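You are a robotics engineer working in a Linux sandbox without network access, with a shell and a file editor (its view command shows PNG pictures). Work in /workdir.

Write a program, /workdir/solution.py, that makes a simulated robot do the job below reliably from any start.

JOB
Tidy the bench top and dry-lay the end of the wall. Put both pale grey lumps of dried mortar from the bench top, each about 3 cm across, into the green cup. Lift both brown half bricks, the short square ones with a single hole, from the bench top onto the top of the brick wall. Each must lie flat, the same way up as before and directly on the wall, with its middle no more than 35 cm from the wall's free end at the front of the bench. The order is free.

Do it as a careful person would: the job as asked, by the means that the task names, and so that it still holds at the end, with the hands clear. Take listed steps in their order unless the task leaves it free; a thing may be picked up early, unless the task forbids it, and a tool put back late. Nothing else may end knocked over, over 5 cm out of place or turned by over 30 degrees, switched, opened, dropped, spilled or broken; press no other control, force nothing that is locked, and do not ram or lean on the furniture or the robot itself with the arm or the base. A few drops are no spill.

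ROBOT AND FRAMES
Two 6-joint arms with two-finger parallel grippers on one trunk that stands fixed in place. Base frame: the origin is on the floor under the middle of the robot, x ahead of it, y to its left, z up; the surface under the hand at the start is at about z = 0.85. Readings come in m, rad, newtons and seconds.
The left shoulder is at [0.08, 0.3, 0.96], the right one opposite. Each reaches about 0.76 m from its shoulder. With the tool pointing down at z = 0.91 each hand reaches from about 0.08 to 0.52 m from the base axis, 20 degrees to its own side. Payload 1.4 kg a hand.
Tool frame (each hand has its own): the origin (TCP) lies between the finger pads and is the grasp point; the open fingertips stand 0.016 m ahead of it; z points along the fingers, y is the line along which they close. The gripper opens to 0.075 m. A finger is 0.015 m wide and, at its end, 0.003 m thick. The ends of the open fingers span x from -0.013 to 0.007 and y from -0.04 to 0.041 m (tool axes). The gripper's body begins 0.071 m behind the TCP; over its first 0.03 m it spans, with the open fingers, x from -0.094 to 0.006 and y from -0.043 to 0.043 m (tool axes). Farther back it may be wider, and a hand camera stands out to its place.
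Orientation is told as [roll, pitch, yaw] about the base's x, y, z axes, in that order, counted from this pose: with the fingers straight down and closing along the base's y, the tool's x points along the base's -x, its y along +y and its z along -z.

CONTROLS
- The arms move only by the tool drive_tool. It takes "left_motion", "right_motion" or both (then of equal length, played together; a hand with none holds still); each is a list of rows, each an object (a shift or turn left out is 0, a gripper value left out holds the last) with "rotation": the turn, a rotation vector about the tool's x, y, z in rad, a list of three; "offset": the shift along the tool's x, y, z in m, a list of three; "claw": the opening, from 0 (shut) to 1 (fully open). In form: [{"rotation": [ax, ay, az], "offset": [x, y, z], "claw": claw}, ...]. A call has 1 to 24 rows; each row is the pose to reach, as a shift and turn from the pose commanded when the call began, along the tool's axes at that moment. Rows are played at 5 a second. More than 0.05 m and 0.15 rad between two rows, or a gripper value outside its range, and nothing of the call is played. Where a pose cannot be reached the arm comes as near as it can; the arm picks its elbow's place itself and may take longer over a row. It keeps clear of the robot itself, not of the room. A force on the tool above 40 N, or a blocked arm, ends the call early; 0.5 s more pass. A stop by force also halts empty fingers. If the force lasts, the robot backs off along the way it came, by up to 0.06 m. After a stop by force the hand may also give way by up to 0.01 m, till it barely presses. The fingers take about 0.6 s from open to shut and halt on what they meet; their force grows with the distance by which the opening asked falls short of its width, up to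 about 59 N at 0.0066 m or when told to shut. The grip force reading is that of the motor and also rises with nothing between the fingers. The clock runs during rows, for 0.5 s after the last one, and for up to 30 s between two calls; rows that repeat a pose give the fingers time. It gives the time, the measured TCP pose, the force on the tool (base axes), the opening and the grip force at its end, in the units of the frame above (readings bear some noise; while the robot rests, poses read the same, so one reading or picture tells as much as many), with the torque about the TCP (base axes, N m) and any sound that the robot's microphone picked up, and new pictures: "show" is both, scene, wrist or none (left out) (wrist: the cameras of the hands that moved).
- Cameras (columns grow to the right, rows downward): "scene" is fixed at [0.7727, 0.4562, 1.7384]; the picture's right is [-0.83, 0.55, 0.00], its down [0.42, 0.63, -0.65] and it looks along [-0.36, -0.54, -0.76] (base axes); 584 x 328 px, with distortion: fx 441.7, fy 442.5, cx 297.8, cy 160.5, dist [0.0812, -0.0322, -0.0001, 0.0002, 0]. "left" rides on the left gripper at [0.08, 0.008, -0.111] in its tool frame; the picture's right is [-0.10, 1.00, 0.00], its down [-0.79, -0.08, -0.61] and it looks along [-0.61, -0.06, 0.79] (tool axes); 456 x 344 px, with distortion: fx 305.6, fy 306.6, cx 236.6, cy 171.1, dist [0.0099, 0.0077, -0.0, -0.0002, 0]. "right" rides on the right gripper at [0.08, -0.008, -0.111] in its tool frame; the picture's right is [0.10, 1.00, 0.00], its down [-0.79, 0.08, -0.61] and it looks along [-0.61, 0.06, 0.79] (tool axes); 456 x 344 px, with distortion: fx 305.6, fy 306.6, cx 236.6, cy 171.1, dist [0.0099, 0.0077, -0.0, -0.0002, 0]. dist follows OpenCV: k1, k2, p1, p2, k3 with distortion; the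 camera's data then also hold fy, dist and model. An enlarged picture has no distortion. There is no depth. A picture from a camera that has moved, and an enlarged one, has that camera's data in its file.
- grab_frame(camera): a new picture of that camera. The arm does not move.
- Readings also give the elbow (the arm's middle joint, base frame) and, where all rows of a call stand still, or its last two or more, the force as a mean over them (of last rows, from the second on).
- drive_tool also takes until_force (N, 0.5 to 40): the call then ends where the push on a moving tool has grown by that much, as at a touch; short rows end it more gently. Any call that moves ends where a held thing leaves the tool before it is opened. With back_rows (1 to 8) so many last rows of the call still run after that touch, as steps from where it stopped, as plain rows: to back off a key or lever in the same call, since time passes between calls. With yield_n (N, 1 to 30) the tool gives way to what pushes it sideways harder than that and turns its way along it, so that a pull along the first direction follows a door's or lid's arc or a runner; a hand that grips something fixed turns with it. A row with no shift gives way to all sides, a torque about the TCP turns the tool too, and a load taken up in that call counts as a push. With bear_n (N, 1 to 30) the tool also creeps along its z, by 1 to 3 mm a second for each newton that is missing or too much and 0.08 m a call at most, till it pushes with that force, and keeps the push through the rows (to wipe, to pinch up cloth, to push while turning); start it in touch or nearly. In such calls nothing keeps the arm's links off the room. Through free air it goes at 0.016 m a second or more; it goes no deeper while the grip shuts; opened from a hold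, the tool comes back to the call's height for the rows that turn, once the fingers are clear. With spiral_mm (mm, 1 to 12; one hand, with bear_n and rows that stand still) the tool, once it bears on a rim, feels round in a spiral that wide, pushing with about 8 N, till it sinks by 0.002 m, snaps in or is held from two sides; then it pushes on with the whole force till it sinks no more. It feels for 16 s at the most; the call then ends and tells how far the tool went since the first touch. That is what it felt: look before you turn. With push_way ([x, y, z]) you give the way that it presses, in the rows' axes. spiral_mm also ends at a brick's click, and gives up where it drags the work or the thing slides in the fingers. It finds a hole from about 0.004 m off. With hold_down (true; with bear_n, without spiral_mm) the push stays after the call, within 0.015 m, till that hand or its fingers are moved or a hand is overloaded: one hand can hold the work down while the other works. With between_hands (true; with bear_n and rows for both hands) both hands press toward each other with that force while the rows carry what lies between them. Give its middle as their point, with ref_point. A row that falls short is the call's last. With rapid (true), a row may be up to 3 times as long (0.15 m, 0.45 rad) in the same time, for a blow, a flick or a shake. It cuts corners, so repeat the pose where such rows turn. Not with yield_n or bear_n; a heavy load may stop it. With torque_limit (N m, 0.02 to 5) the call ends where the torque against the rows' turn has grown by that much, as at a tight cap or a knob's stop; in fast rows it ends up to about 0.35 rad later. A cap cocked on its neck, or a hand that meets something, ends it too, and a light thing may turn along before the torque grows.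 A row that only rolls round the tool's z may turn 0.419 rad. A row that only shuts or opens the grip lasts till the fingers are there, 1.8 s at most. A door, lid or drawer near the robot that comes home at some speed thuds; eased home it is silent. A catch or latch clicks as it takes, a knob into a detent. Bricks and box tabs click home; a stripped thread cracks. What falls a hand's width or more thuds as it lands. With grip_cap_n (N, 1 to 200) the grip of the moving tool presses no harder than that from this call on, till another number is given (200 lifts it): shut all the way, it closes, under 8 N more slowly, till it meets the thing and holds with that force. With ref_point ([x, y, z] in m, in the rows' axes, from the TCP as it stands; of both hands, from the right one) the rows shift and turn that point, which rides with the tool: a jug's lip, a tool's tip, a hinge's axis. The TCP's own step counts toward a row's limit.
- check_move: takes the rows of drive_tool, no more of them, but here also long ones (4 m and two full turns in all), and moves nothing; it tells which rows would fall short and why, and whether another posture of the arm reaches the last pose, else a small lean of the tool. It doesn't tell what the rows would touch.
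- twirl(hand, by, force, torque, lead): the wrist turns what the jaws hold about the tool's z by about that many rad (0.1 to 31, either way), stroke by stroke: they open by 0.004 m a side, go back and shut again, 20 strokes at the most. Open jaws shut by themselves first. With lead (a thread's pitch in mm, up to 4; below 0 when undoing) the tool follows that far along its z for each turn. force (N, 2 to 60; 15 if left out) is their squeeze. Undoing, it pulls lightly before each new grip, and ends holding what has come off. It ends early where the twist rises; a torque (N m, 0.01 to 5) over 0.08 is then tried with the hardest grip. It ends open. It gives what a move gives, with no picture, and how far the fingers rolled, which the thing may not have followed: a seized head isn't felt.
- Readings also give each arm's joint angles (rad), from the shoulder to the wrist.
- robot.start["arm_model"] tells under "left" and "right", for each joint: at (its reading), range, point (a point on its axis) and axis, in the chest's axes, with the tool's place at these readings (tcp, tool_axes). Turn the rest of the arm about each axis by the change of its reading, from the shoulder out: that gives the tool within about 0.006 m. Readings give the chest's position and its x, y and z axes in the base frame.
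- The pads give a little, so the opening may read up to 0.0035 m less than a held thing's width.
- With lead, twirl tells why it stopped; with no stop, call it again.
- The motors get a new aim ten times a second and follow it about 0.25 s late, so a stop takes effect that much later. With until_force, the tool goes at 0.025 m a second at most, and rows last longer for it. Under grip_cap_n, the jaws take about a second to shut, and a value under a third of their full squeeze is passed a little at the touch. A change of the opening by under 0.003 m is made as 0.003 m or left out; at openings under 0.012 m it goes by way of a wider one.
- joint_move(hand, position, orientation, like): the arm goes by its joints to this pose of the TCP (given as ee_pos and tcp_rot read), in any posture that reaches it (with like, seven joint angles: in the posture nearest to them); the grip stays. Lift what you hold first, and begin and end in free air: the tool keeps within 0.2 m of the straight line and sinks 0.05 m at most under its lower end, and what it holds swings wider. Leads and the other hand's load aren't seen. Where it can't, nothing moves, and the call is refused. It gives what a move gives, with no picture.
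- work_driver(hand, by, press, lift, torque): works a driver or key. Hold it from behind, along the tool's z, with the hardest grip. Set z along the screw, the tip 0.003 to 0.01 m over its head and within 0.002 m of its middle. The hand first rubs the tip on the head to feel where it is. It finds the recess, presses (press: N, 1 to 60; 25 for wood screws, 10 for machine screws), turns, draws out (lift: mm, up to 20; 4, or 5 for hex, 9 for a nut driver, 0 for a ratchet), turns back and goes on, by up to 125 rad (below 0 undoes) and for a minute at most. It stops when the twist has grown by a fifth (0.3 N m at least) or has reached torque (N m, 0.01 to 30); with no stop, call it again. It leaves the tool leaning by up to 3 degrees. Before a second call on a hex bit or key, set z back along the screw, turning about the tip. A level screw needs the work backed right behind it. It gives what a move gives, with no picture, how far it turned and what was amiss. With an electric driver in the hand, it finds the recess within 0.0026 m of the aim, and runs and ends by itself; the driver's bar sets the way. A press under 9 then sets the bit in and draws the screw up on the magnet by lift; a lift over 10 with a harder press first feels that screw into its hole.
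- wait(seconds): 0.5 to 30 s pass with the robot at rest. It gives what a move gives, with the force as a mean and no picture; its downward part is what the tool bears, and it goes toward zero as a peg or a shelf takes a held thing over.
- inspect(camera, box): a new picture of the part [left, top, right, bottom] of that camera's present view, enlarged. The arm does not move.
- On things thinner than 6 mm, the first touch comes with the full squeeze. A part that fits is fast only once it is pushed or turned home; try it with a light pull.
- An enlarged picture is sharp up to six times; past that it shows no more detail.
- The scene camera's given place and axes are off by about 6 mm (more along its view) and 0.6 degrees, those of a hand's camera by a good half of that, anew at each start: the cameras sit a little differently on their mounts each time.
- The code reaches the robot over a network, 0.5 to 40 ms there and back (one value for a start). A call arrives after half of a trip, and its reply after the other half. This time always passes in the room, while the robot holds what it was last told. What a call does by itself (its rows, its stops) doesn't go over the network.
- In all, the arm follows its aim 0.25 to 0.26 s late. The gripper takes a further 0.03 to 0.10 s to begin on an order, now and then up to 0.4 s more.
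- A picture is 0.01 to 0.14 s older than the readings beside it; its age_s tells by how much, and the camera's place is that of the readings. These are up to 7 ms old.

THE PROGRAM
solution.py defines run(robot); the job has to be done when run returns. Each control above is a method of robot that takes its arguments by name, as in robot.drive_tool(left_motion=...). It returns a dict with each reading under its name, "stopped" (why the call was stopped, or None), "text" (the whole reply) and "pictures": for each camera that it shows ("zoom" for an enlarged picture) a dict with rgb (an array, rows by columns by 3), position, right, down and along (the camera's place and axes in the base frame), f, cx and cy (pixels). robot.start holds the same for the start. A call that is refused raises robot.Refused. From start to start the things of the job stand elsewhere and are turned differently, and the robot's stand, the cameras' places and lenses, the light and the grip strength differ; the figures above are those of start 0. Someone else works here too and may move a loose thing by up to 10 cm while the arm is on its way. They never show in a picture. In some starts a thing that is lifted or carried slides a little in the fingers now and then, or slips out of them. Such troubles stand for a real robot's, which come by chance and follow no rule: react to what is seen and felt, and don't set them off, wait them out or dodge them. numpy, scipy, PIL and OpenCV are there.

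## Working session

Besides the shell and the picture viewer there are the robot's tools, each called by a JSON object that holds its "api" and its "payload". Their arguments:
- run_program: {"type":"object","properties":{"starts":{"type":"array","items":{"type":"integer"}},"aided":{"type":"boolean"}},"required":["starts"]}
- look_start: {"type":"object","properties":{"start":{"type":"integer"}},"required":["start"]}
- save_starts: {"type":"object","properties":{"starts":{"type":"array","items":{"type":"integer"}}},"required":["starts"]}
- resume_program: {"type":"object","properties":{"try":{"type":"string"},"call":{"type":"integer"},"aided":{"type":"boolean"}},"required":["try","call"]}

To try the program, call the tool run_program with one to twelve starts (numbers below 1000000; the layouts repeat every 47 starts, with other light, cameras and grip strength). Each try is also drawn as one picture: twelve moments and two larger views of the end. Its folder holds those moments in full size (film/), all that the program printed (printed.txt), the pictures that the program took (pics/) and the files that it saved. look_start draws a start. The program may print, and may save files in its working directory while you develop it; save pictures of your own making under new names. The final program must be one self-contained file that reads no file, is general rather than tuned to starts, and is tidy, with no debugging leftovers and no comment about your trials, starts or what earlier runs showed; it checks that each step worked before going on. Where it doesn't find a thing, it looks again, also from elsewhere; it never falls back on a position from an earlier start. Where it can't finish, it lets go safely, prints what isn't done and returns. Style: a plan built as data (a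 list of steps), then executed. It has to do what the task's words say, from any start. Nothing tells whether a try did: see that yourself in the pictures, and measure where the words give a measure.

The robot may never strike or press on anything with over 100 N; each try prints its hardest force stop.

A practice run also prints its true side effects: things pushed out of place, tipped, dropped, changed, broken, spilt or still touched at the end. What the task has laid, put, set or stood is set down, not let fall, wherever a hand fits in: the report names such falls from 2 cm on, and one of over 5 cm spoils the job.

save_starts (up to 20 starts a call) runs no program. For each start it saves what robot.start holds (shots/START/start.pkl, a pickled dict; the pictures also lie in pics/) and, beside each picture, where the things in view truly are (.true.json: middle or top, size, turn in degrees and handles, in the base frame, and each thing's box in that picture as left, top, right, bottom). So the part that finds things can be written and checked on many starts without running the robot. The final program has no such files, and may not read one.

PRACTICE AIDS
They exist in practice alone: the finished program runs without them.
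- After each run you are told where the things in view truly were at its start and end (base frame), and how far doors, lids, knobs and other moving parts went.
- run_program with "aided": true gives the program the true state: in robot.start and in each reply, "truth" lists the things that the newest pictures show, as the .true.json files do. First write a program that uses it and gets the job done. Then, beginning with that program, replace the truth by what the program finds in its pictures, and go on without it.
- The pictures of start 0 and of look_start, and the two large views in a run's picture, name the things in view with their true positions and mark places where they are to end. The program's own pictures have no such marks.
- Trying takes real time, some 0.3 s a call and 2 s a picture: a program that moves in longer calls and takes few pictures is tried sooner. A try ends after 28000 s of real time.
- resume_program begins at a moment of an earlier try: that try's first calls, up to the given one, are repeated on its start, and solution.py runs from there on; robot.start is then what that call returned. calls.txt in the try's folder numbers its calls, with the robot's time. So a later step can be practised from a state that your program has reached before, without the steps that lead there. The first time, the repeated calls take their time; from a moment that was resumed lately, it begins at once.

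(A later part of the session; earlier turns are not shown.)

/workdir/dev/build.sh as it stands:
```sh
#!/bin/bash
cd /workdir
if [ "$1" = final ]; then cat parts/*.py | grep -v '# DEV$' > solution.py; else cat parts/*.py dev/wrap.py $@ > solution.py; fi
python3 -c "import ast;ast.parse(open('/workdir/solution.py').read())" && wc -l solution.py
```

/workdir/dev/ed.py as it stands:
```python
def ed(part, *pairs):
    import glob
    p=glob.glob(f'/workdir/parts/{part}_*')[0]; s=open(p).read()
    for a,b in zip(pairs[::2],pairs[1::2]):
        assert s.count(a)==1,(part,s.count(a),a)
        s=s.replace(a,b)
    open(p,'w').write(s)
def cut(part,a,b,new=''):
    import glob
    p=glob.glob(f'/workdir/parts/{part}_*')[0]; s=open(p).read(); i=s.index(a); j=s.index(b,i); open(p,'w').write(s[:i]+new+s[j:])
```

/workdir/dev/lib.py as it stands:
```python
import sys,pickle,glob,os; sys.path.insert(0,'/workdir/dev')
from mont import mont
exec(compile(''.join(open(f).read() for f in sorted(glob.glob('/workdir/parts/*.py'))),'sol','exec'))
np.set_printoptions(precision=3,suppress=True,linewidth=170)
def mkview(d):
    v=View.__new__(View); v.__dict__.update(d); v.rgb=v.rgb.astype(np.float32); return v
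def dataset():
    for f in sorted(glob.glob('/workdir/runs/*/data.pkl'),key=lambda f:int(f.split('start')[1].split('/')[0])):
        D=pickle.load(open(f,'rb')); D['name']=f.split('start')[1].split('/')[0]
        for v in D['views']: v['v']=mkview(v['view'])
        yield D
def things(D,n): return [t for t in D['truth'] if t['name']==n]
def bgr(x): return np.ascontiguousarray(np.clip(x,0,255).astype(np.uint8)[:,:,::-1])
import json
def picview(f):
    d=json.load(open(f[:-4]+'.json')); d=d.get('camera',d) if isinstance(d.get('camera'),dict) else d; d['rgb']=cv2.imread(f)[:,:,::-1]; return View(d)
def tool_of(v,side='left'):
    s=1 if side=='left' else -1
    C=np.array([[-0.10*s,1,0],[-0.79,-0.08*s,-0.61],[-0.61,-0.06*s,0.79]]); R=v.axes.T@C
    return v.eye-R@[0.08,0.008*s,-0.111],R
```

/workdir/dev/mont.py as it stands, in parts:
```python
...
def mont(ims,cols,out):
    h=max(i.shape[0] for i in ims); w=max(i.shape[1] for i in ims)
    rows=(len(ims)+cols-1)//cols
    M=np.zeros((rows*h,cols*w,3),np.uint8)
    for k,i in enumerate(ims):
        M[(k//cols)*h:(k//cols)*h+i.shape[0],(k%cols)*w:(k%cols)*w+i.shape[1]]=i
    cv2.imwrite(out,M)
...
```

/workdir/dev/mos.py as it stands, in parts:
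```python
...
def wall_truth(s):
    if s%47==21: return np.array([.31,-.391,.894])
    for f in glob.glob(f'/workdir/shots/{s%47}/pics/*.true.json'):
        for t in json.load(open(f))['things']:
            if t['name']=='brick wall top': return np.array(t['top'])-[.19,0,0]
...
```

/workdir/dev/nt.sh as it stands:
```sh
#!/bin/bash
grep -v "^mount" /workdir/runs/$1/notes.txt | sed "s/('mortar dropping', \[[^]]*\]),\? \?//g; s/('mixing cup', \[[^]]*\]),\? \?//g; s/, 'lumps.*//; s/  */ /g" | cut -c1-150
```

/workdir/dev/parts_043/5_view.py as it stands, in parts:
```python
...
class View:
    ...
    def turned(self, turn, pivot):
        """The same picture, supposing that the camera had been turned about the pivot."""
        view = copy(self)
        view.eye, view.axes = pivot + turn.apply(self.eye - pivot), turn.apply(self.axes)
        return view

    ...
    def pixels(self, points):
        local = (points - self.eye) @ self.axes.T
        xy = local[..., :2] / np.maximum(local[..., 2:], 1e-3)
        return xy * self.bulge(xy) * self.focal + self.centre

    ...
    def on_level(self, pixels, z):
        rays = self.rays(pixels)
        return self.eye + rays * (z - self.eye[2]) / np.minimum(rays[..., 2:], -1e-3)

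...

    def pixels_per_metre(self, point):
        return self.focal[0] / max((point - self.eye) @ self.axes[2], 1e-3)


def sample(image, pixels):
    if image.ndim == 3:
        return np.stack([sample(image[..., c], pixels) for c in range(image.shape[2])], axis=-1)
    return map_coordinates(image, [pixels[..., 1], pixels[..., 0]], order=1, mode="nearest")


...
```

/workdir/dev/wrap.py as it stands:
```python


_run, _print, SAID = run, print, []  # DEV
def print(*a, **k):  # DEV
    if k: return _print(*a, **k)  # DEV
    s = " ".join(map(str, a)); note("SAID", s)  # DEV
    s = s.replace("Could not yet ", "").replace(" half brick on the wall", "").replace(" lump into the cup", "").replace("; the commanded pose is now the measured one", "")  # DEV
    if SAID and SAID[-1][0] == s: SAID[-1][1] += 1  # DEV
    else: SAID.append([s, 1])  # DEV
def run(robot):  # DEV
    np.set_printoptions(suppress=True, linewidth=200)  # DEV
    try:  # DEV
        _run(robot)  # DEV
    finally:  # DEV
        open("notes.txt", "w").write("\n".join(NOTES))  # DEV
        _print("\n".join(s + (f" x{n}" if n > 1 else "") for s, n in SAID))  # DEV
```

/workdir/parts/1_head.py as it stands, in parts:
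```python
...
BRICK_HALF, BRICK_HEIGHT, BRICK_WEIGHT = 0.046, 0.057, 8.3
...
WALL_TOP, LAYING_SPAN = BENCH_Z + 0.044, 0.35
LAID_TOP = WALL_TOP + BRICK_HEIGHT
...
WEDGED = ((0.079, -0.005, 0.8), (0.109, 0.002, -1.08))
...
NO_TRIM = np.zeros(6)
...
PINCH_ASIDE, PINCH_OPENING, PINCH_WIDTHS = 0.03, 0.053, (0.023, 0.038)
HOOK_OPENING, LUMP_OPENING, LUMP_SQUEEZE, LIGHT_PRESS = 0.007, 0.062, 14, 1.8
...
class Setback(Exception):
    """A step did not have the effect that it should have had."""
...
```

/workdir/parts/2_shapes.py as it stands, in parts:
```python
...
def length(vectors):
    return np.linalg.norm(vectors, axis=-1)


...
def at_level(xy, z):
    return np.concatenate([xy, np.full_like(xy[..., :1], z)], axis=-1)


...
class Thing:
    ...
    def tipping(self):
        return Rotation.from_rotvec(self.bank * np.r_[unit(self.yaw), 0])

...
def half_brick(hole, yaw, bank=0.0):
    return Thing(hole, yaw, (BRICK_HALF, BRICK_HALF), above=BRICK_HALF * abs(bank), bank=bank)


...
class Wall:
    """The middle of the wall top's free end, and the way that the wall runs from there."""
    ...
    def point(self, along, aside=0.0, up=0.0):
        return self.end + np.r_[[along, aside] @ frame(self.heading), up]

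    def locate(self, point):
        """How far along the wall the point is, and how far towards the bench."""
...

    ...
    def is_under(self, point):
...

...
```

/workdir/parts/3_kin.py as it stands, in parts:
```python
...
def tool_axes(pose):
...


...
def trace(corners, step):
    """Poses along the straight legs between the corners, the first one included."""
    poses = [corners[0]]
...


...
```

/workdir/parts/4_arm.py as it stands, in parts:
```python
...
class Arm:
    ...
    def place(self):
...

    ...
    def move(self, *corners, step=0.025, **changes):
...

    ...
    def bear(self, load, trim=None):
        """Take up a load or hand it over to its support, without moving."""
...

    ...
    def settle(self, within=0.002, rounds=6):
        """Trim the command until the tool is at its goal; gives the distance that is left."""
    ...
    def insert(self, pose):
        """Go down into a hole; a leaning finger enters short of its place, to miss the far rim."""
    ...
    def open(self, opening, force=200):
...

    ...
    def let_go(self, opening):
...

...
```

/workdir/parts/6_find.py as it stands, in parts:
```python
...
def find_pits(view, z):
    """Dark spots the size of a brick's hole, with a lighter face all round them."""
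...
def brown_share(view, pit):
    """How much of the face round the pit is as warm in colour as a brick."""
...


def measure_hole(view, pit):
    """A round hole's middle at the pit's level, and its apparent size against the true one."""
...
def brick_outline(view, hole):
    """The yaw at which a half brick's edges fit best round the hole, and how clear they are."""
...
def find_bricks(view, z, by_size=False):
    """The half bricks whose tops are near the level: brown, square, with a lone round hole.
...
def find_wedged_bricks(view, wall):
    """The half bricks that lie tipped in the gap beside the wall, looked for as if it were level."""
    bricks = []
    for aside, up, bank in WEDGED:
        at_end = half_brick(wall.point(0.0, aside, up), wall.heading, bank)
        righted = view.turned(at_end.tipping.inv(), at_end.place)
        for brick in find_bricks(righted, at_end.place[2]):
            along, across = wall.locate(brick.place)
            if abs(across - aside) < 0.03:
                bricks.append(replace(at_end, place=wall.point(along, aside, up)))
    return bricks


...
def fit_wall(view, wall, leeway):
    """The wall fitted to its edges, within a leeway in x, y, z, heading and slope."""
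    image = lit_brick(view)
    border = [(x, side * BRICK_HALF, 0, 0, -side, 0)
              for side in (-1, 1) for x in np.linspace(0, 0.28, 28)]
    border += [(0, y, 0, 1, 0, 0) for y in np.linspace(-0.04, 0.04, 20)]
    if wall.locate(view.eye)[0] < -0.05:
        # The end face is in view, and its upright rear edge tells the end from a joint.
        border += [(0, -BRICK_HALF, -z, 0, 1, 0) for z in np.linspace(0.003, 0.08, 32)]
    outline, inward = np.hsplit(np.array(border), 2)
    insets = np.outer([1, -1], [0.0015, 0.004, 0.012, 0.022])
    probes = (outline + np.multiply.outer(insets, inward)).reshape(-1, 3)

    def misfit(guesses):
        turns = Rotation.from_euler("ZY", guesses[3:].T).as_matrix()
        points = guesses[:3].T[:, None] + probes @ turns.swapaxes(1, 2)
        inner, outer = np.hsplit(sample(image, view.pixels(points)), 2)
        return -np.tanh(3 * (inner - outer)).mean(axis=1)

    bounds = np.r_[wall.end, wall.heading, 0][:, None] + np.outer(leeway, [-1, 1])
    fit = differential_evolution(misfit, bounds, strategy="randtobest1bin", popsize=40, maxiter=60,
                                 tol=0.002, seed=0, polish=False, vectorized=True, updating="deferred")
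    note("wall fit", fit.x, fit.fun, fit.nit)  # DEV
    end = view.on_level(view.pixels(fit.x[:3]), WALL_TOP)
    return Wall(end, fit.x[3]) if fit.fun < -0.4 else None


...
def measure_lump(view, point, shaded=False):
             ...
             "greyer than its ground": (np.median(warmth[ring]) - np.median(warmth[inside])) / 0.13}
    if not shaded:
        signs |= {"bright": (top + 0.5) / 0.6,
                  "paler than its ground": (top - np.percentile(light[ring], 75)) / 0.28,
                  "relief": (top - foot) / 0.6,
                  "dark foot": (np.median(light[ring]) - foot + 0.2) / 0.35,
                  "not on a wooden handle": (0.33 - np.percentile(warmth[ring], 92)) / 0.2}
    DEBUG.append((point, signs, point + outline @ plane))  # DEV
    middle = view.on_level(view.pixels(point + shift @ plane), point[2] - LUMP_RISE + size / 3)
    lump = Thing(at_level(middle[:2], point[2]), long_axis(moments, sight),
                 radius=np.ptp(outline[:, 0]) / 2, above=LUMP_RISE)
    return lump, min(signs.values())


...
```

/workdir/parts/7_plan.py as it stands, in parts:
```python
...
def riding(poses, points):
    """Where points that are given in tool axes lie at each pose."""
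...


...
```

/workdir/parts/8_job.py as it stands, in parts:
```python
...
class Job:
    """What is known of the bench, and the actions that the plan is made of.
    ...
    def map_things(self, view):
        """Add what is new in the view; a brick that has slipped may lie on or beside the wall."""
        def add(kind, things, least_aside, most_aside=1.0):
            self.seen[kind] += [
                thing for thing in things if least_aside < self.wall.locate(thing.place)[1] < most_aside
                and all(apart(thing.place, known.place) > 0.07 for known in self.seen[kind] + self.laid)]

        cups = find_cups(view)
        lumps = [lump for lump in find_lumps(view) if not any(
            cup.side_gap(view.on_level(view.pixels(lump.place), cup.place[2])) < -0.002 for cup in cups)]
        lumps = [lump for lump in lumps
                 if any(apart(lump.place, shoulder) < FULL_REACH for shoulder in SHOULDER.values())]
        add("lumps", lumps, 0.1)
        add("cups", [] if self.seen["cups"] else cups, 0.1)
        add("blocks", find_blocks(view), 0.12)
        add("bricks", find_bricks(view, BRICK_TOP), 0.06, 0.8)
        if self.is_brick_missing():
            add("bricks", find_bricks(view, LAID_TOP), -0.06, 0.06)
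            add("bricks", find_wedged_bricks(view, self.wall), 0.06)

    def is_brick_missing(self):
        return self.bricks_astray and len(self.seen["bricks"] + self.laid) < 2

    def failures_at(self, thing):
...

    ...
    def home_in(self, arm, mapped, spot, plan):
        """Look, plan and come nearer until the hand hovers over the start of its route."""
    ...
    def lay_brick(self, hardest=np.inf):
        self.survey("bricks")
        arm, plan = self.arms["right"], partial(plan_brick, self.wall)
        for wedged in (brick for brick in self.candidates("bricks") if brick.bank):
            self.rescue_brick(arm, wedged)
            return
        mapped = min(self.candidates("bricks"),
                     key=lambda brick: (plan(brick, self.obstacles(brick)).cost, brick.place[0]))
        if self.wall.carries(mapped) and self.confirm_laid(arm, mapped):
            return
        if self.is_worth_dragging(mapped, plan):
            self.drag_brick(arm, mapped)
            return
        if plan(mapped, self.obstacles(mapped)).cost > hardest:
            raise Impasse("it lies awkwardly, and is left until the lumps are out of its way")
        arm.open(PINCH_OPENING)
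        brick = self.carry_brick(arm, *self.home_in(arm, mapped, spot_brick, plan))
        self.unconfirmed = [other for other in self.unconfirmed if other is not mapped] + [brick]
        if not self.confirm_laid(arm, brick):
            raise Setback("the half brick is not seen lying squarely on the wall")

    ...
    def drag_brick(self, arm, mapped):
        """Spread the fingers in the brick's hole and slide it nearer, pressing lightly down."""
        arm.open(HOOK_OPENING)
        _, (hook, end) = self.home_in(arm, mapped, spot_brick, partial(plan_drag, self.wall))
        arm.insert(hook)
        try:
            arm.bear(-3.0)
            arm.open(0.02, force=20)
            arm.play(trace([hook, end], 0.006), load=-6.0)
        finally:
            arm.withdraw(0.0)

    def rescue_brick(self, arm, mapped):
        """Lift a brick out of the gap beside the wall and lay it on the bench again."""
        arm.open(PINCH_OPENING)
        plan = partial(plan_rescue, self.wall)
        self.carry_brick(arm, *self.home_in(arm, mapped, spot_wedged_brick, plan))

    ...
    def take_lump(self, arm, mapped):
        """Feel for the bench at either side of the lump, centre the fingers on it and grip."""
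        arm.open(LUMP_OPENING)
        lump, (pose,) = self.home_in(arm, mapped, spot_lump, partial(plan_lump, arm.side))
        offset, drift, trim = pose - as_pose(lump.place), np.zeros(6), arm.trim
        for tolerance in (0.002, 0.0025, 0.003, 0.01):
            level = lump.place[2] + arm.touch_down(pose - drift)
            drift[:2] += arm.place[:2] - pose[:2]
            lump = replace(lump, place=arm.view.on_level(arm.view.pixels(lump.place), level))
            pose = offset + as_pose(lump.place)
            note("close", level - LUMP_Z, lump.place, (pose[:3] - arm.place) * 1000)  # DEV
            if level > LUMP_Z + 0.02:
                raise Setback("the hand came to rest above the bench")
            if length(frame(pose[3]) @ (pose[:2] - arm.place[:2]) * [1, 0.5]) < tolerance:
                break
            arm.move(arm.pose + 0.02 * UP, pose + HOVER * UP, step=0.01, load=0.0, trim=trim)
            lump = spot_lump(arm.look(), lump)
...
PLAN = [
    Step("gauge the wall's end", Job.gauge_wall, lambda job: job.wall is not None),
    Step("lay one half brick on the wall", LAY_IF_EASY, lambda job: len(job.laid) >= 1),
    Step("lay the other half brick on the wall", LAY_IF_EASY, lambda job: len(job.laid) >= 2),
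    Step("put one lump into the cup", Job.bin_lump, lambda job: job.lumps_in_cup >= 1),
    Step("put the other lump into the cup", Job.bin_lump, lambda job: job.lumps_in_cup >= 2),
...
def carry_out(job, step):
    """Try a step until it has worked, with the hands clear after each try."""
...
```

```bash
cd /workdir/dev && ./nt.sh 047_start200 | grep "look\|survey\|thud\|=====" | uniq | head -30; ./nt.sh 047_start200 | grep -B3 -A1 -i "thud\|sound" | head; echo; ./nt.sh 049_start204 | grep -v "=====\|SAID" | sed -n 10,40p | grep -v "0.24 -0.28"
```

```text
===== gauge the wall's end
look [('half brick', [0.516, -0.341, 0.87]), ('half brick', [0.575, -0.091, 0.878])]
===== rescue
survey {'bricks': [[0.574, -0.097, 0.907]]
look [('half brick', [0.516, -0.341, 0.87]), ('half brick', [0.575, -0.091, 0.878])]
survey {'bricks': [[0.574, -0.097, 0.907]]
look [('half brick', [0.516, -0.341, 0.87]), ('half brick', [0.575, -0.091, 0.878])]
survey {'bricks': [[0.574, -0.097, 0.907]]
look [('half brick', [0.516, -0.341, 0.87]), ('half brick', [0.575, -0.091, 0.878])]
survey {'bricks': [[0.574, -0.097, 0.907]]
look [('half brick', [0.516, -0.341, 0.87]), ('half brick', [0.575, -0.091, 0.878])]
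survey {'bricks': [[0.574, -0.097, 0.907]]
look [('half brick', [0.516, -0.341, 0.87]), ('half brick', [0.575, -0.091, 0.878])]
survey {'bricks': [[0.574, -0.097, 0.907]]
look [('half brick', [0.516, -0.341, 0.87]), ('half brick', [0.575, -0.091, 0.878])]
survey {'bricks': [[0.574, -0.097, 0.907]]
look [('half brick', [0.516, -0.341, 0.87]), ('half brick', [0.575, -0.091, 0.878])]
look [('half brick', [0.654, -0.269, 0.028]), ('half brick', [0.538, -0.449, 0.922])]
===== rescue
survey {'bricks': []
look [('half brick', [0.654, -0.269, 0.028]), ('half brick', [0.538, -0.449, 0.922])]
survey {'bricks': []
look [('half brick', [0.654, -0.269, 0.028]), ('half brick', [0.538, -0.449, 0.922])]
survey {'bricks': []
look [('half brick', [0.654, -0.269, 0.028]), ('half brick', [0.538, -0.449, 0.922])]
survey {'bricks': []
look [('half brick', [0.654, -0.269, 0.028]), ('half brick', [0.538, -0.449, 0.922])]
survey {'bricks': []
look [('half brick', [0.654, -0.269, 0.028]), ('half brick', [0.538, -0.449, 0.922])]
survey {'bricks': []

survey {'bricks': [[0.436, -0.05, 0.907], [0.439, -0.4, 0.951], [0.544, -0.399, 0.951]]
 right 12 goal [ 0.4296 -0.397 1. -0.2567 0.1 0. ] miss [ 0. 0. 2. 9. 15. 2.] w 0.0528 F [-5.1, 1.6, -2.8] 
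look [('half brick', [0.461, -0.359, 0.883]), ('half brick', [0.455, -0.044, 0.878])]
!!!!! the hand's camera does not show the half brick
survey {'bricks': [[0.436, -0.05, 0.907], [0.439, -0.4, 0.951], [0.544, -0.399, 0.951]]
 right 16 goal [ 0.5243 -0.3947 1. -0.2012 0.35 0. ] miss [ 1. 1. 5. 8. 15. 2.] w 0.0528 F [-8.0, 1.7, -4.0] 
look [('half brick', [0.461, -0.359, 0.883]), ('half brick', [0.455, -0.044, 0.878])]
!!!!! the hand's camera does not show the half brick
survey {'bricks': [[0.436, -0.05, 0.907], [0.439, -0.4, 0.951], [0.544, -0.399, 0.951]]
 right 14 goal [ 0.3947 -0.0779 1. 0.5858 0.15 0. ] miss [ 1. -3. 2. -10. 7. 0.] w 0.0062 F [-5.9, -3.8, -2.8] 
look [('half brick', [0.461, -0.359, 0.883]), ('half brick', [0.455, -0.044, 0.878])]
!!!!! the hand's camera does not show the half brick
survey {'bricks': [[0.436, -0.05, 0.907], [0.439, -0.4, 0.951], [0.544, -0.399, 0.951]]
 right 13 goal [ 0.4393 -0.3995 1. -0.6066 0.15 0. ] miss [-0. 2. 2. 11. 18. 10.] w 0.053 F [-5.5, 1.5, -3.1] 
look [('half brick', [0.461, -0.359, 0.883]), ('half brick', [0.455, -0.044, 0.878])]
!!!!! the hand's camera does not show the half brick
survey {'bricks': [[0.436, -0.05, 0.907], [0.439, -0.4, 0.951], [0.544, -0.399, 0.951]]
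 right 17 goal [ 0.5439 -0.3987 1. -0.5511 0.45 0. ] miss [ 1. 2. 4. 13. 13. 10.] w 0.053 F [-6.5, 1.9, -3.5] 
look [('half brick', [0.461, -0.359, 0.883]), ('half brick', [0.455, -0.044, 0.878])]
!!!!! the hand's camera does not show the half brick
```

```bash
cd /workdir/dev && cat mont.py | head -20; for r in 047_start200 048_start166 049_start204; do ls ../runs/$r/pics | grep "right.png\|left.png" | head -12 | tr '\n' ' '; echo; done; cat mos.py
```

```text
import sys,cv2,numpy as np,pickle
def mont(ims,cols,out):
    h=max(i.shape[0] for i in ims); w=max(i.shape[1] for i in ims)
    rows=(len(ims)+cols-1)//cols
    M=np.zeros((rows*h,cols*w,3),np.uint8)
    for k,i in enumerate(ims):
        M[(k//cols)*h:(k//cols)*h+i.shape[0],(k%cols)*w:(k%cols)*w+i.shape[1]]=i
    cv2.imwrite(out,M)
if __name__=='__main__':
    a,b=int(sys.argv[1]),int(sys.argv[2])
    ims=[]
    for s in range(a,b):
        d=pickle.load(open(f'shots/{s}/start.pkl','rb'))
        im=np.ascontiguousarray(np.array(d['pictures'][sys.argv[3]]['rgb'],np.uint8)[:,:,::-1])
        cv2.putText(im,str(s),(5,20),0,0.7,(0,255,255),2)
        ims.append(im)
    mont(ims,3,sys.argv[4])
070_right.png 072_right.png 083_right.png 089_left.png 095_right.png 102_left.png 108_right.png 116_left.png 123_right.png 127_right.png 130_right.png 154_right.png 
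066_right.png 068_right.png 079_right.png 085_left.png 091_right.png 098_left.png 104_right.png 112_left.png 119_right.png 123_right.png 125_right.png 152_right.png 
060_right.png 062_right.png 073_right.png 083_right.png 094_right.png 104_right.png 115_right.png 125_right.png 129_right.png 132_right.png 157_right.png 162_right.png 
from lib import *
class Fake:
    def __init__(s,d):
        def pic(f):
            x=json.load(open(f[:-4]+'.json')); x=x.get('camera',x) if isinstance(x.get('camera'),dict) else x; x['rgb']=cv2.imread(f)[:,:,::-1]; return x
        s.pic=pic; s.start={'pictures':{'scene':pic(d+'/pics/000_scene.png')}}; s.z=iter(sorted(glob.glob(d+'/pics/*zoom*.png'),key=lambda p:int(p.split('/')[-1].split('_')[0])))
    def inspect(s,**k): return {'pictures':{'zoom':s.pic(next(s.z))}}
def wall_truth(s):
    if s%47==21: return np.array([.31,-.391,.894])
    for f in glob.glob(f'/workdir/shots/{s%47}/pics/*.true.json'):
        for t in json.load(open(f))['things']:
            if t['name']=='brick wall top': return np.array(t['top'])-[.19,0,0]
if __name__=='__main__':
    os.makedirs('/workdir/dev/mos',exist_ok=True)
    for d in sorted(glob.glob('/workdir/runs/0*_*')):
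        s=int(d.split('start')[1]); f=f'/workdir/dev/mos/{s}.pkl'
        if int(d.split('/')[-1][:3])<18 or os.path.exists(f) or not os.path.exists(d+'/notes.txt') or 'gauge' not in open(d+'/notes.txt').read(50): continue
        try: v=scene_mosaic(Fake(d))
        except Exception as e: print(d,repr(e)); continue
        x=dict(v.__dict__); x['rgb']=v.rgb.clip(0,255).astype(np.uint8); pickle.dump(x,open(f,'wb'))
    print(len(os.listdir('/workdir/dev/mos')))
```

```bash
cd /workdir/dev && python3 - <<'E'
from lib import *
L=[('047_start200',['070','072','095']),('048_start166',['066','068','095']),('049_start204',['060','073','094'])]
mont([cv2.imread(f'../runs/{r}/pics/{n}_right.png') for r,ns in L for n in ns],3,'m.png')
E
./nt.sh 049_start204 | grep "wall fit"
```

```text
wall fit [ 0.315 -0.4397 0.8939 0.0064 0.0001] -0.8108 20
wall fit [ 0.3087 -0.4475 0.9071 0.0644 0.012 ] -0.4459 60
wall fit [ 0.2968 -0.4513 0.8792 -0.0094 0.0988] -0.6395 57[ WARN:0@0.569] global loadsave.cpp:275 findDecoder imread_('../runs/048_start166/pics/095_right.png'): can't open/read file: check file path/integrity
Traceback (most recent call last):
  File "<stdin>", line 3, in <module>
  File "/workdir/dev/mont.py", line 3, in mont
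    h=max(i.shape[0] for i in ims); w=max(i.shape[1] for i in ims)
  File "/workdir/dev/mont.py", line 3, in <genexpr>
    h=max(i.shape[0] for i in ims); w=max(i.shape[1] for i in ims)
          ^^^^^^^
AttributeError: 'NoneType' object has no attribute 'shape'
```

View /workdir/dev/m.png

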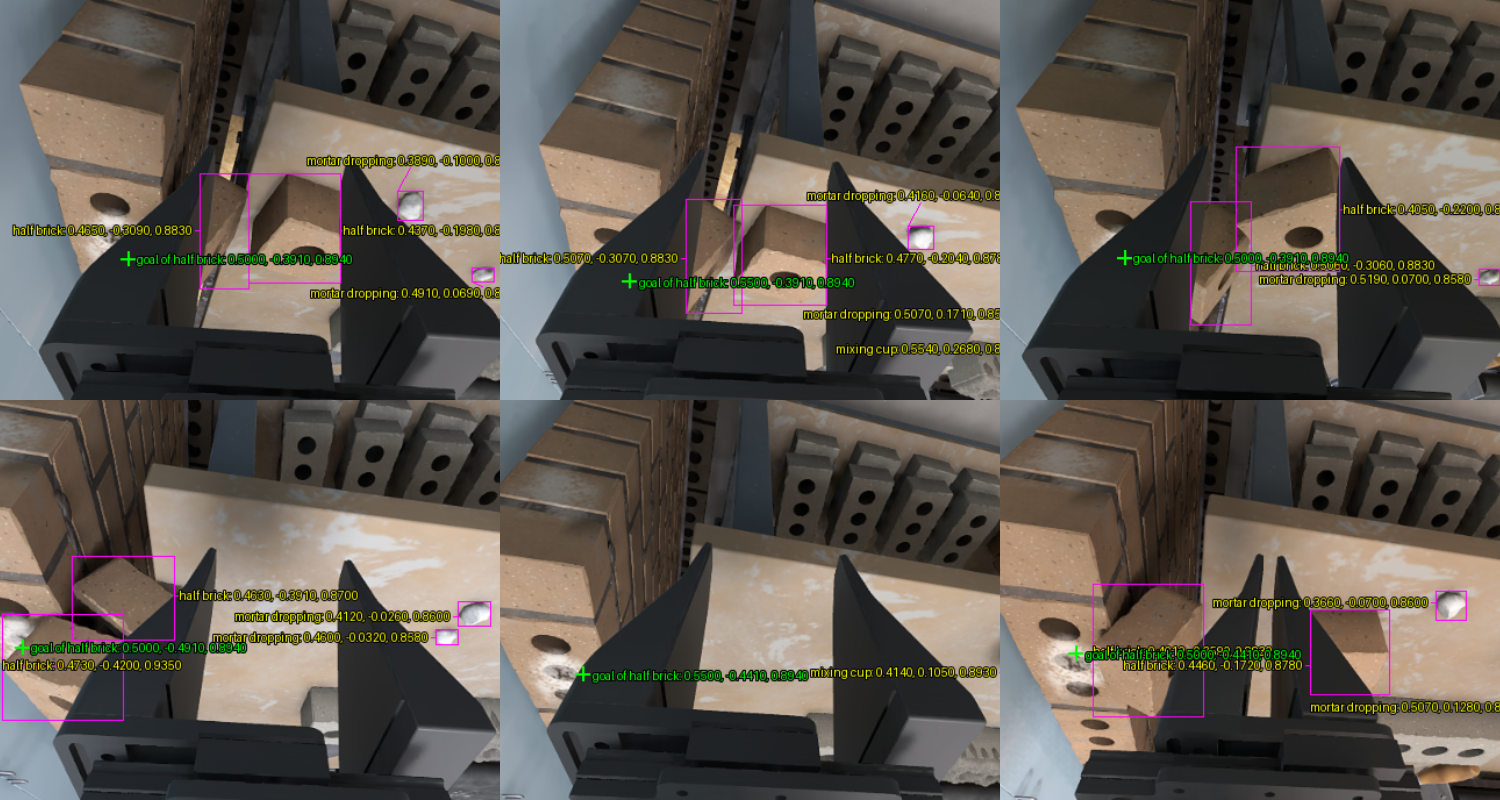

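```bash
cd /workdir/dev && python3 - <<'E'
from lib import *
L=[('047_start200',['072','095']),('048_start166',['068','091']),('049_start204',['073','094'])]
mont([cv2.imread(f'../runs/{r}/pics/{n}_right.png') for r,ns in L for n in ns],3,'m.png')
E
```

```text
(no output)
```

View /workdir/dev/m.png

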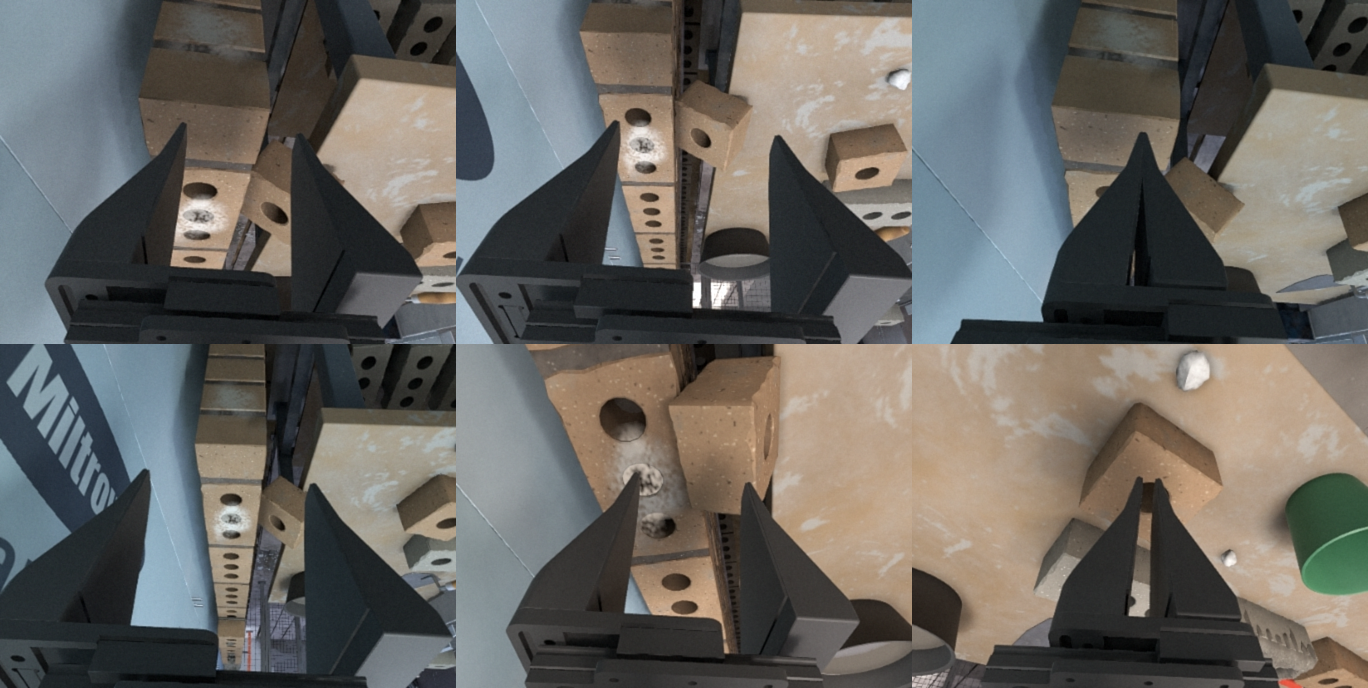

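```bash
cd /workdir/dev && python3 - <<'E'
from ed import *
ed(6,'''        for brick in find_bricks(righted, at_end.place[2]):
            along, across = wall.locate(brick.place)
''','''        for brick in find_bricks(righted, at_end.place[2], by_size=True):
            along, across = wall.locate(righted.in_line(brick.place, at_end.place[2]))
''','''view.on_level(view.pixels(fit.x[:3]), WALL_TOP)''','''view.in_line(fit.x[:3], WALL_TOP)''',
'''view.on_level(view.pixels(point + shift @ plane), point[2]''','''view.in_line(point + shift @ plane, point[2]''')
ed(5,'''    def pixels_per_metre''','''    def in_line(self, point, z):
        """The place at that level which is seen in line with the point."""
        return self.on_level(self.pixels(point), z)

    def pixels_per_metre''')
ed(8,'''view.on_level(view.pixels(lump.place), cup.place[2]))''','''view.in_line(lump.place, cup.top))''',
'''arm.view.on_level(arm.view.pixels(lump.place), level)''','''arm.view.in_line(lump.place, level)''',
'''            add("bricks", find_bricks(view, LAID_TOP), -0.06, 0.06)
            add("bricks", find_wedged_bricks(view, self.wall), 0.06)
''','''            add("bricks", find_wedged_bricks(view, self.wall), 0.06)
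        if self.is_brick_missing():
            add("bricks", [brick for brick in find_bricks(view, LAID_TOP)
                           if self.failures_at(brick) < 2], -0.06, 0.06)
''',
'''        arm.open(PINCH_OPENING)
        brick = self.carry''','''        brick = self.carry''',
'''        arm.open(PINCH_OPENING)
        plan = partial(plan_rescue''','''        plan = partial(plan_rescue''',
'''        for wedged in (''','''        arm.open(PINCH_OPENING)
        for wedged in (''',
'''        arm.open(HOOK_OPENING)
        _, (hook, end) = self.home_in(arm, mapped, spot_brick, partial(plan_drag, self.wall))
''','''        _, (hook, end) = self.home_in(arm, mapped, spot_brick, partial(plan_drag, self.wall))
        arm.open(HOOK_OPENING)
''')
E
cat > wd.py <<'E'
from mos import *
from multiprocessing import Pool
def f(a):
    p,s=a
    wall=Wall(wall_truth(s),0.)
    v=picview(p) if p.endswith('png') else mkview(pickle.load(open(p,'rb')))
    if p.endswith('png') and v.eye[2]<1.1: return None
    return p[-32:],v.eye.round(2),[(b.place.round(3),b.bank) for b in find_wedged_bricks(v,wall)]
A=[(p,int(p.split('start')[1].split('/')[0])) for r in ('046','047','048','041','031') for p in sorted(glob.glob(f'../runs/{r}_start*/pics/*_[rl]*t.png')) if r not in('041','031') or 't166' in p or 't113' in p]
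M=[(p,int(p.split('/')[-1][:-4])) for p in glob.glob('mos/*.pkl')]
M=[m for m in M if wall_truth(m[1]) is not None]
with Pool(8) as P:
    R=[r for r in P.map(f,A) if r]
    for r in R:
        if r[2] or (r[1][1]<-.3 and r[1][2]>1.15): print(*r)
    R=P.map(f,M); print(len(R),[r for r in R if r[2]])
E
python3 wd.py
```

```text
/046_start200/pics/137_right.png [ 0.19 -0.38  1.18] []
/046_start200/pics/167_right.png [ 0.19 -0.38  1.18] []
/046_start200/pics/197_right.png [ 0.19 -0.38  1.18] []
/046_start200/pics/245_right.png [ 0.19 -0.38  1.18] []
/047_start200/pics/095_right.png [ 0.19 -0.38  1.18] []
/047_start200/pics/175_right.png [ 0.19 -0.38  1.18] []
/048_start166/pics/091_right.png [ 0.19 -0.38  1.18] [(array([ 0.636, -0.312,  0.889]), 0.8)]
/048_start166/pics/173_right.png [ 0.19 -0.38  1.18] []
/041_start166/pics/121_right.png [ 0.19 -0.38  1.18] []
/041_start166/pics/326_right.png [ 0.19 -0.38  1.18] []
/041_start166/pics/365_right.png [ 0.19 -0.38  1.18] []
/041_start166/pics/403_right.png [ 0.19 -0.38  1.18] []
/031_start113/pics/171_right.png [ 0.19 -0.38  1.18] [(array([ 0.358, -0.312,  0.889]), 0.8)]
/031_start113/pics/318_right.png [ 0.19 -0.38  1.18] [(array([ 0.358, -0.312,  0.889]), 0.8)]
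/031_start113/pics/357_right.png [ 0.19 -0.38  1.18] []
/031_start113/pics/395_right.png [ 0.19 -0.38  1.18] [(array([ 0.359, -0.312,  0.889]), 0.8)]
111 []
```

```bash
cd /workdir/dev && cat > wd2.py <<'E'
from mos import *
ims=[]
for p,s in (('047_start200/pics/095',200),('046_start200/pics/137',200),('041_start166/pics/121',166),('041_start166/pics/326',166),('048_start166/pics/091',166),('031_start113/pics/357',113)):
    v=picview(f'../runs/{p}_right.png'); wall=Wall(wall_truth(s),0.)
    v.bench_tone
    aside,up,bank=WEDGED[0]
    e=half_brick(wall.point(0,aside,up),0.,bank); r=v.turned(e.tipping.inv(),e.place)
    print(p)
    for pit in find_pits(r,e.place[2]):
        if abs(wall.locate(pit)[1]-aside)<.08 and 0<wall.locate(pit)[0]<.3:
            m=measure_hole(r,pit)
            print('  ',wall.locate(pit),m and round(m[1],3),round(brown_share(r,pit),2),m and np.round(brick_outline(r,m[0]),2))
    g=np.stack(np.meshgrid(np.arange(-.02,.3,.001),np.arange(-.1,.1,.001)),-1)+e.place[:2]
    ims.append(bgr(sample(r.rgb,r.pixels(at_level(g,e.place[2])))))
mont(ims,3,'m.png')
E
python3 wd2.py
```

```text
047_start200/pics/095
   [0.18  0.061] None 1.0 None
   [0.026 0.033] None 0.58 None
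046_start200/pics/137
   [0.186 0.055] 0.932 1.0 [1.52 0.23]
   [0.054 0.031] None 0.69 None
041_start166/pics/121
   [0.176 0.075] None 1.0 None
   [0.098 0.035] None 0.85 None
041_start166/pics/326
   [0.176 0.075] 0.848 1.0 [0.09 0.2 ]
   [0.096 0.035] None 0.88 None
048_start166/pics/091
   [0.176 0.075] 0.959 1.0 [0.   0.36]
   [0.098 0.035] None 0.85 None
   [0.266 0.029] None 0.29 None
031_start113/pics/357
   [0.048 0.097] None 1.0 None
   [0.116 0.073] None 0.67 None
   [0.262 0.113] None 0.31 None
```

View /workdir/dev/m.png

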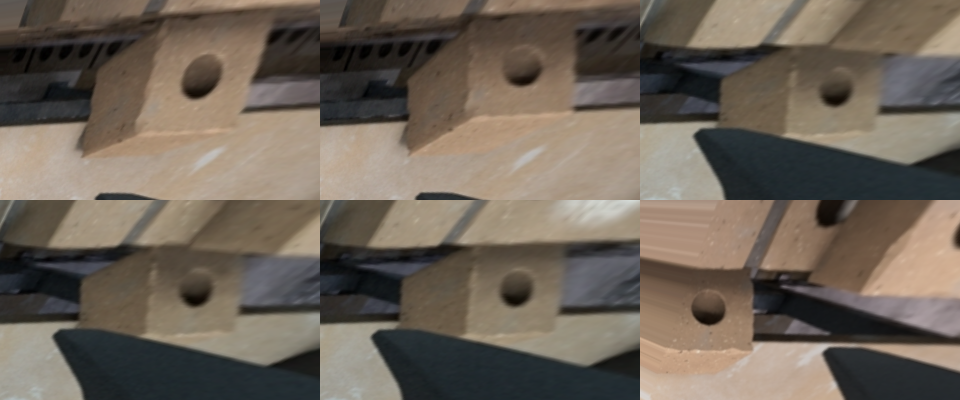

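```bash
cd /workdir/dev && python3 - <<'E'
from ed import *
ed(6,'''        for brick in find_bricks(righted, at_end.place[2], by_size=True):
            along, across = wall.locate(righted.in_line(brick.place, at_end.place[2]))
            if abs(across - aside) < 0.03:
''','''        for pit in find_pits(righted, at_end.place[2]):
            along, across = wall.locate(pit)
            if 0 < along < LAYING_SPAN and abs(across - aside) < 0.03 and brown_share(righted, pit) > 0.95:
''')
ed(5,'''        view = copy(self)
''','''        view = copy(self)
''')
E
sed -i 's/    if p.endswith(.png.) and v.eye\[2\]<1.1: return None/&\n    v.bench_tone/' wd.py; python3 wd.py | sed 's/array//g; s/  */ /g' | cut -c1-900
```

```text
/046_start200/pics/137_right.png [ 0.19 -0.38 1.18] [(([ 0.546, -0.362, 0.889]), 0.8)]
/046_start200/pics/167_right.png [ 0.19 -0.38 1.18] [(([ 0.546, -0.362, 0.889]), 0.8)]
/046_start200/pics/197_right.png [ 0.19 -0.38 1.18] [(([ 0.544, -0.362, 0.889]), 0.8)]
/046_start200/pics/245_right.png [ 0.19 -0.38 1.18] [(([ 0.544, -0.362, 0.889]), 0.8)]
s/046_start200/pics/263_left.png [0.38 0.39 1.14] [(([ 0.694, -0.332, 0.896]), -1.08)]
/047_start200/pics/095_right.png [ 0.19 -0.38 1.18] [(([ 0.54 , -0.362, 0.889]), 0.8)]
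/047_start200/pics/175_right.png [ 0.19 -0.38 1.18] []
/048_start166/pics/079_right.png [ 0.2 -0.2 1.18] [(([ 0.668, -0.312, 0.889]), 0.8), (([ 0.526, -0.312, 0.889]), 0.8)]
/048_start166/pics/091_right.png [ 0.19 -0.38 1.18] [(([ 0.636, -0.312, 0.889]), 0.8)]
/048_start166/pics/162_right.png [ 0.2 -0.2 1.18] [(([ 0.668, -0.312, 0.889]), 0.8), (([ 0.532, -0.312, 0.889]), 0.8)]
/048_start166/pics/173_right.png [ 0.19 -0.38 1.18] [(([ 0.636, -0.312, 0.889]), 0.8)]
/041_start166/pics/108_right.png [ 0.2 -0.2 1.18] [(([ 0.668, -0.312, 0.889]), 0.8), (([ 0.526, -0.312, 0.889]), 0.8)]
/041_start166/pics/121_right.png [ 0.19 -0.38 1.18] [(([ 0.636, -0.312, 0.889]), 0.8)]
/041_start166/pics/316_right.png [ 0.2 -0.2 1.18] [(([ 0.666, -0.312, 0.889]), 0.8)]
/041_start166/pics/326_right.png [ 0.19 -0.38 1.18] [(([ 0.636, -0.312, 0.889]), 0.8)]
/041_start166/pics/354_right.png [ 0.2 -0.2 1.18] [(([ 0.67 , -0.312, 0.889]), 0.8), (([ 0.532, -0.312, 0.889]), 0.8)]
/041_start166/pics/365_right.png [ 0.19 -0.38 1.18] [(([ 0.636, -0.312, 0.889]), 0.8)]
/041_start166/pics/393_right.png [ 0.2 -0.2 1.18] [(([ 0.668, -0.312, 0.889]), 0.8), (([ 0.53 , -0.312, 0.889]), 0.8)]
/041_start166/pics/403_right.png [ 0.19 -0.38 1.18] [(([ 0.638, -0.312, 0.889]), 0.8)]
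/031_start113/pics/171_right.png [ 0.19 -0.38 1.18] [(([ 0.358, -0.312, 0.889]), 0.8)]
s/031_start113/pics/189_left.png [0.38 0.4 1.14] [(([ 0.364, -0.282, 0.896]), -1.08)]
/031_start113/pics/318_right.png [ 0.19 -0.38 1.18] [(([ 0.358, -0.312, 0.889]), 0.8)]
s/031_start113/pics/335_left.png [0.38 0.4 1.14] [(([ 0.366, -0.282, 0.896]), -1.08)]
/031_start113/pics/357_right.png [ 0.19 -0.38 1.18] [(([ 0.358, -0.312, 0.889]), 0.8)]
s/031_start113/pics/374_left.png [0.38 0.4 1.14] [(([ 0.364, -0.282, 0.896]), -1.08)]
/031_start113/pics/395_right.png [ 0.19 -0.38 1.18] [(([ 0.358, -0.312, 0.889]), 0.8)]
s/031_start113/pics/412_left.png [0.38 0.4 1.14] [(([ 0.366, -0.282, 0.896]), -1.08)]
111 [('mos/114.pkl', ([1.09, 0.21, 1.68]), [(([ 0.524, -0.282, 0.896]), -1.08)]), ('mos/113.pkl', ([0.9 , 0.96, 1.69]), [(([ 0.486, -0.282, 0.896]), -1.08)]), ('mos/21.pkl', ([0.73, 0.42, 1.79]), [(([ 0.416, -0.282, 0.896]), -1.08), (([ 0.606, -0.282, 0.896]), -1.08)]), ('mos/94.pkl', ([0.85, 0.59, 1.54]), [(([ 0.528, -0.382, 0.896]), -1.08)])]
```

```bash
cd /workdir/dev && python3 - <<'E'
from ed import *
ed(6,'''            if 0 < along < LAYING_SPAN and abs(across - aside) < 0.03 and brown_share(righted, pit) > 0.95:
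''','''            is_facing = righted.eye[2] - pit[2] > 0.25 * length(righted.eye - pit)
            is_in_gap = 0 < along < LAYING_SPAN and abs(across - aside) < 0.03
            if is_facing and is_in_gap and brown_share(righted, pit) > 0.95:
''')
cut(8,'''            add("bricks", find_wedged_bricks''','''    def is_brick_missing''','''            strays = find_wedged_bricks(view, self.wall)
            strays += [brick for brick in find_bricks(view, LAID_TOP) if self.wall.is_under(brick.place)]
            add("bricks", [brick for brick in strays if self.failures_at(brick) < 3], -0.06)

''')
E
cat > exp_drop.py <<'E'


real_carry = Job.carry_brick
def drop_carry(self, arm, brick, route):
    a = ASIDES.pop() if ASIDES else None
    if a is None:
        return real_carry(self, arm, brick, route)
    take, give = route[0], route[-1]
    arm.insert(take)
    arm.take(PINCH_WIDTHS, weight=BRICK_WEIGHT)
    self.bricks_astray += 1
    arm.bear(BRICK_WEIGHT, NO_TRIM)
    arm.move(route[1], step=0.006)
    arm.settle(0.006, rounds=3)
    poses = trace(route[1:-1], 0.003)
    holes = riding(poses, ((brick.place - take[:3]) @ tool_axes(take))[None])[:, 0]
    asides = np.array([self.wall.locate(h)[1] for h in holes])
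    k = np.argmax(asides < a)
    arm.move(*poses[k::-6][::-1], step=0.02, trim=NO_TRIM)
    arm.settle(0.003, rounds=3)
    print("drop at", round(a, 3), "along", self.wall.locate(holes[k])[0].round(3))
    with suppress(Setback):
        arm.let_go(PINCH_OPENING)
    arm.bear(0.0)
    arm.open(0.0)
    raise Setback("dropped")


def _run(robot):
    global ASIDES
    rng = np.random.default_rng(int(np.asarray(robot.start["pictures"]["scene"]["rgb"]).sum()))
    ASIDES = [rng.uniform(0.04, 0.125)] + [None] * int(rng.random() < 0.5)
    Job.carry_brick = drop_carry
    job = Job(robot)
    for step in PLAN[:3] + PLAN[5:]:
        carry_out(job, step)
    print("laid", len(job.laid))
E
./build.sh dev/exp_drop.py
```

```text
1588 solution.py
```

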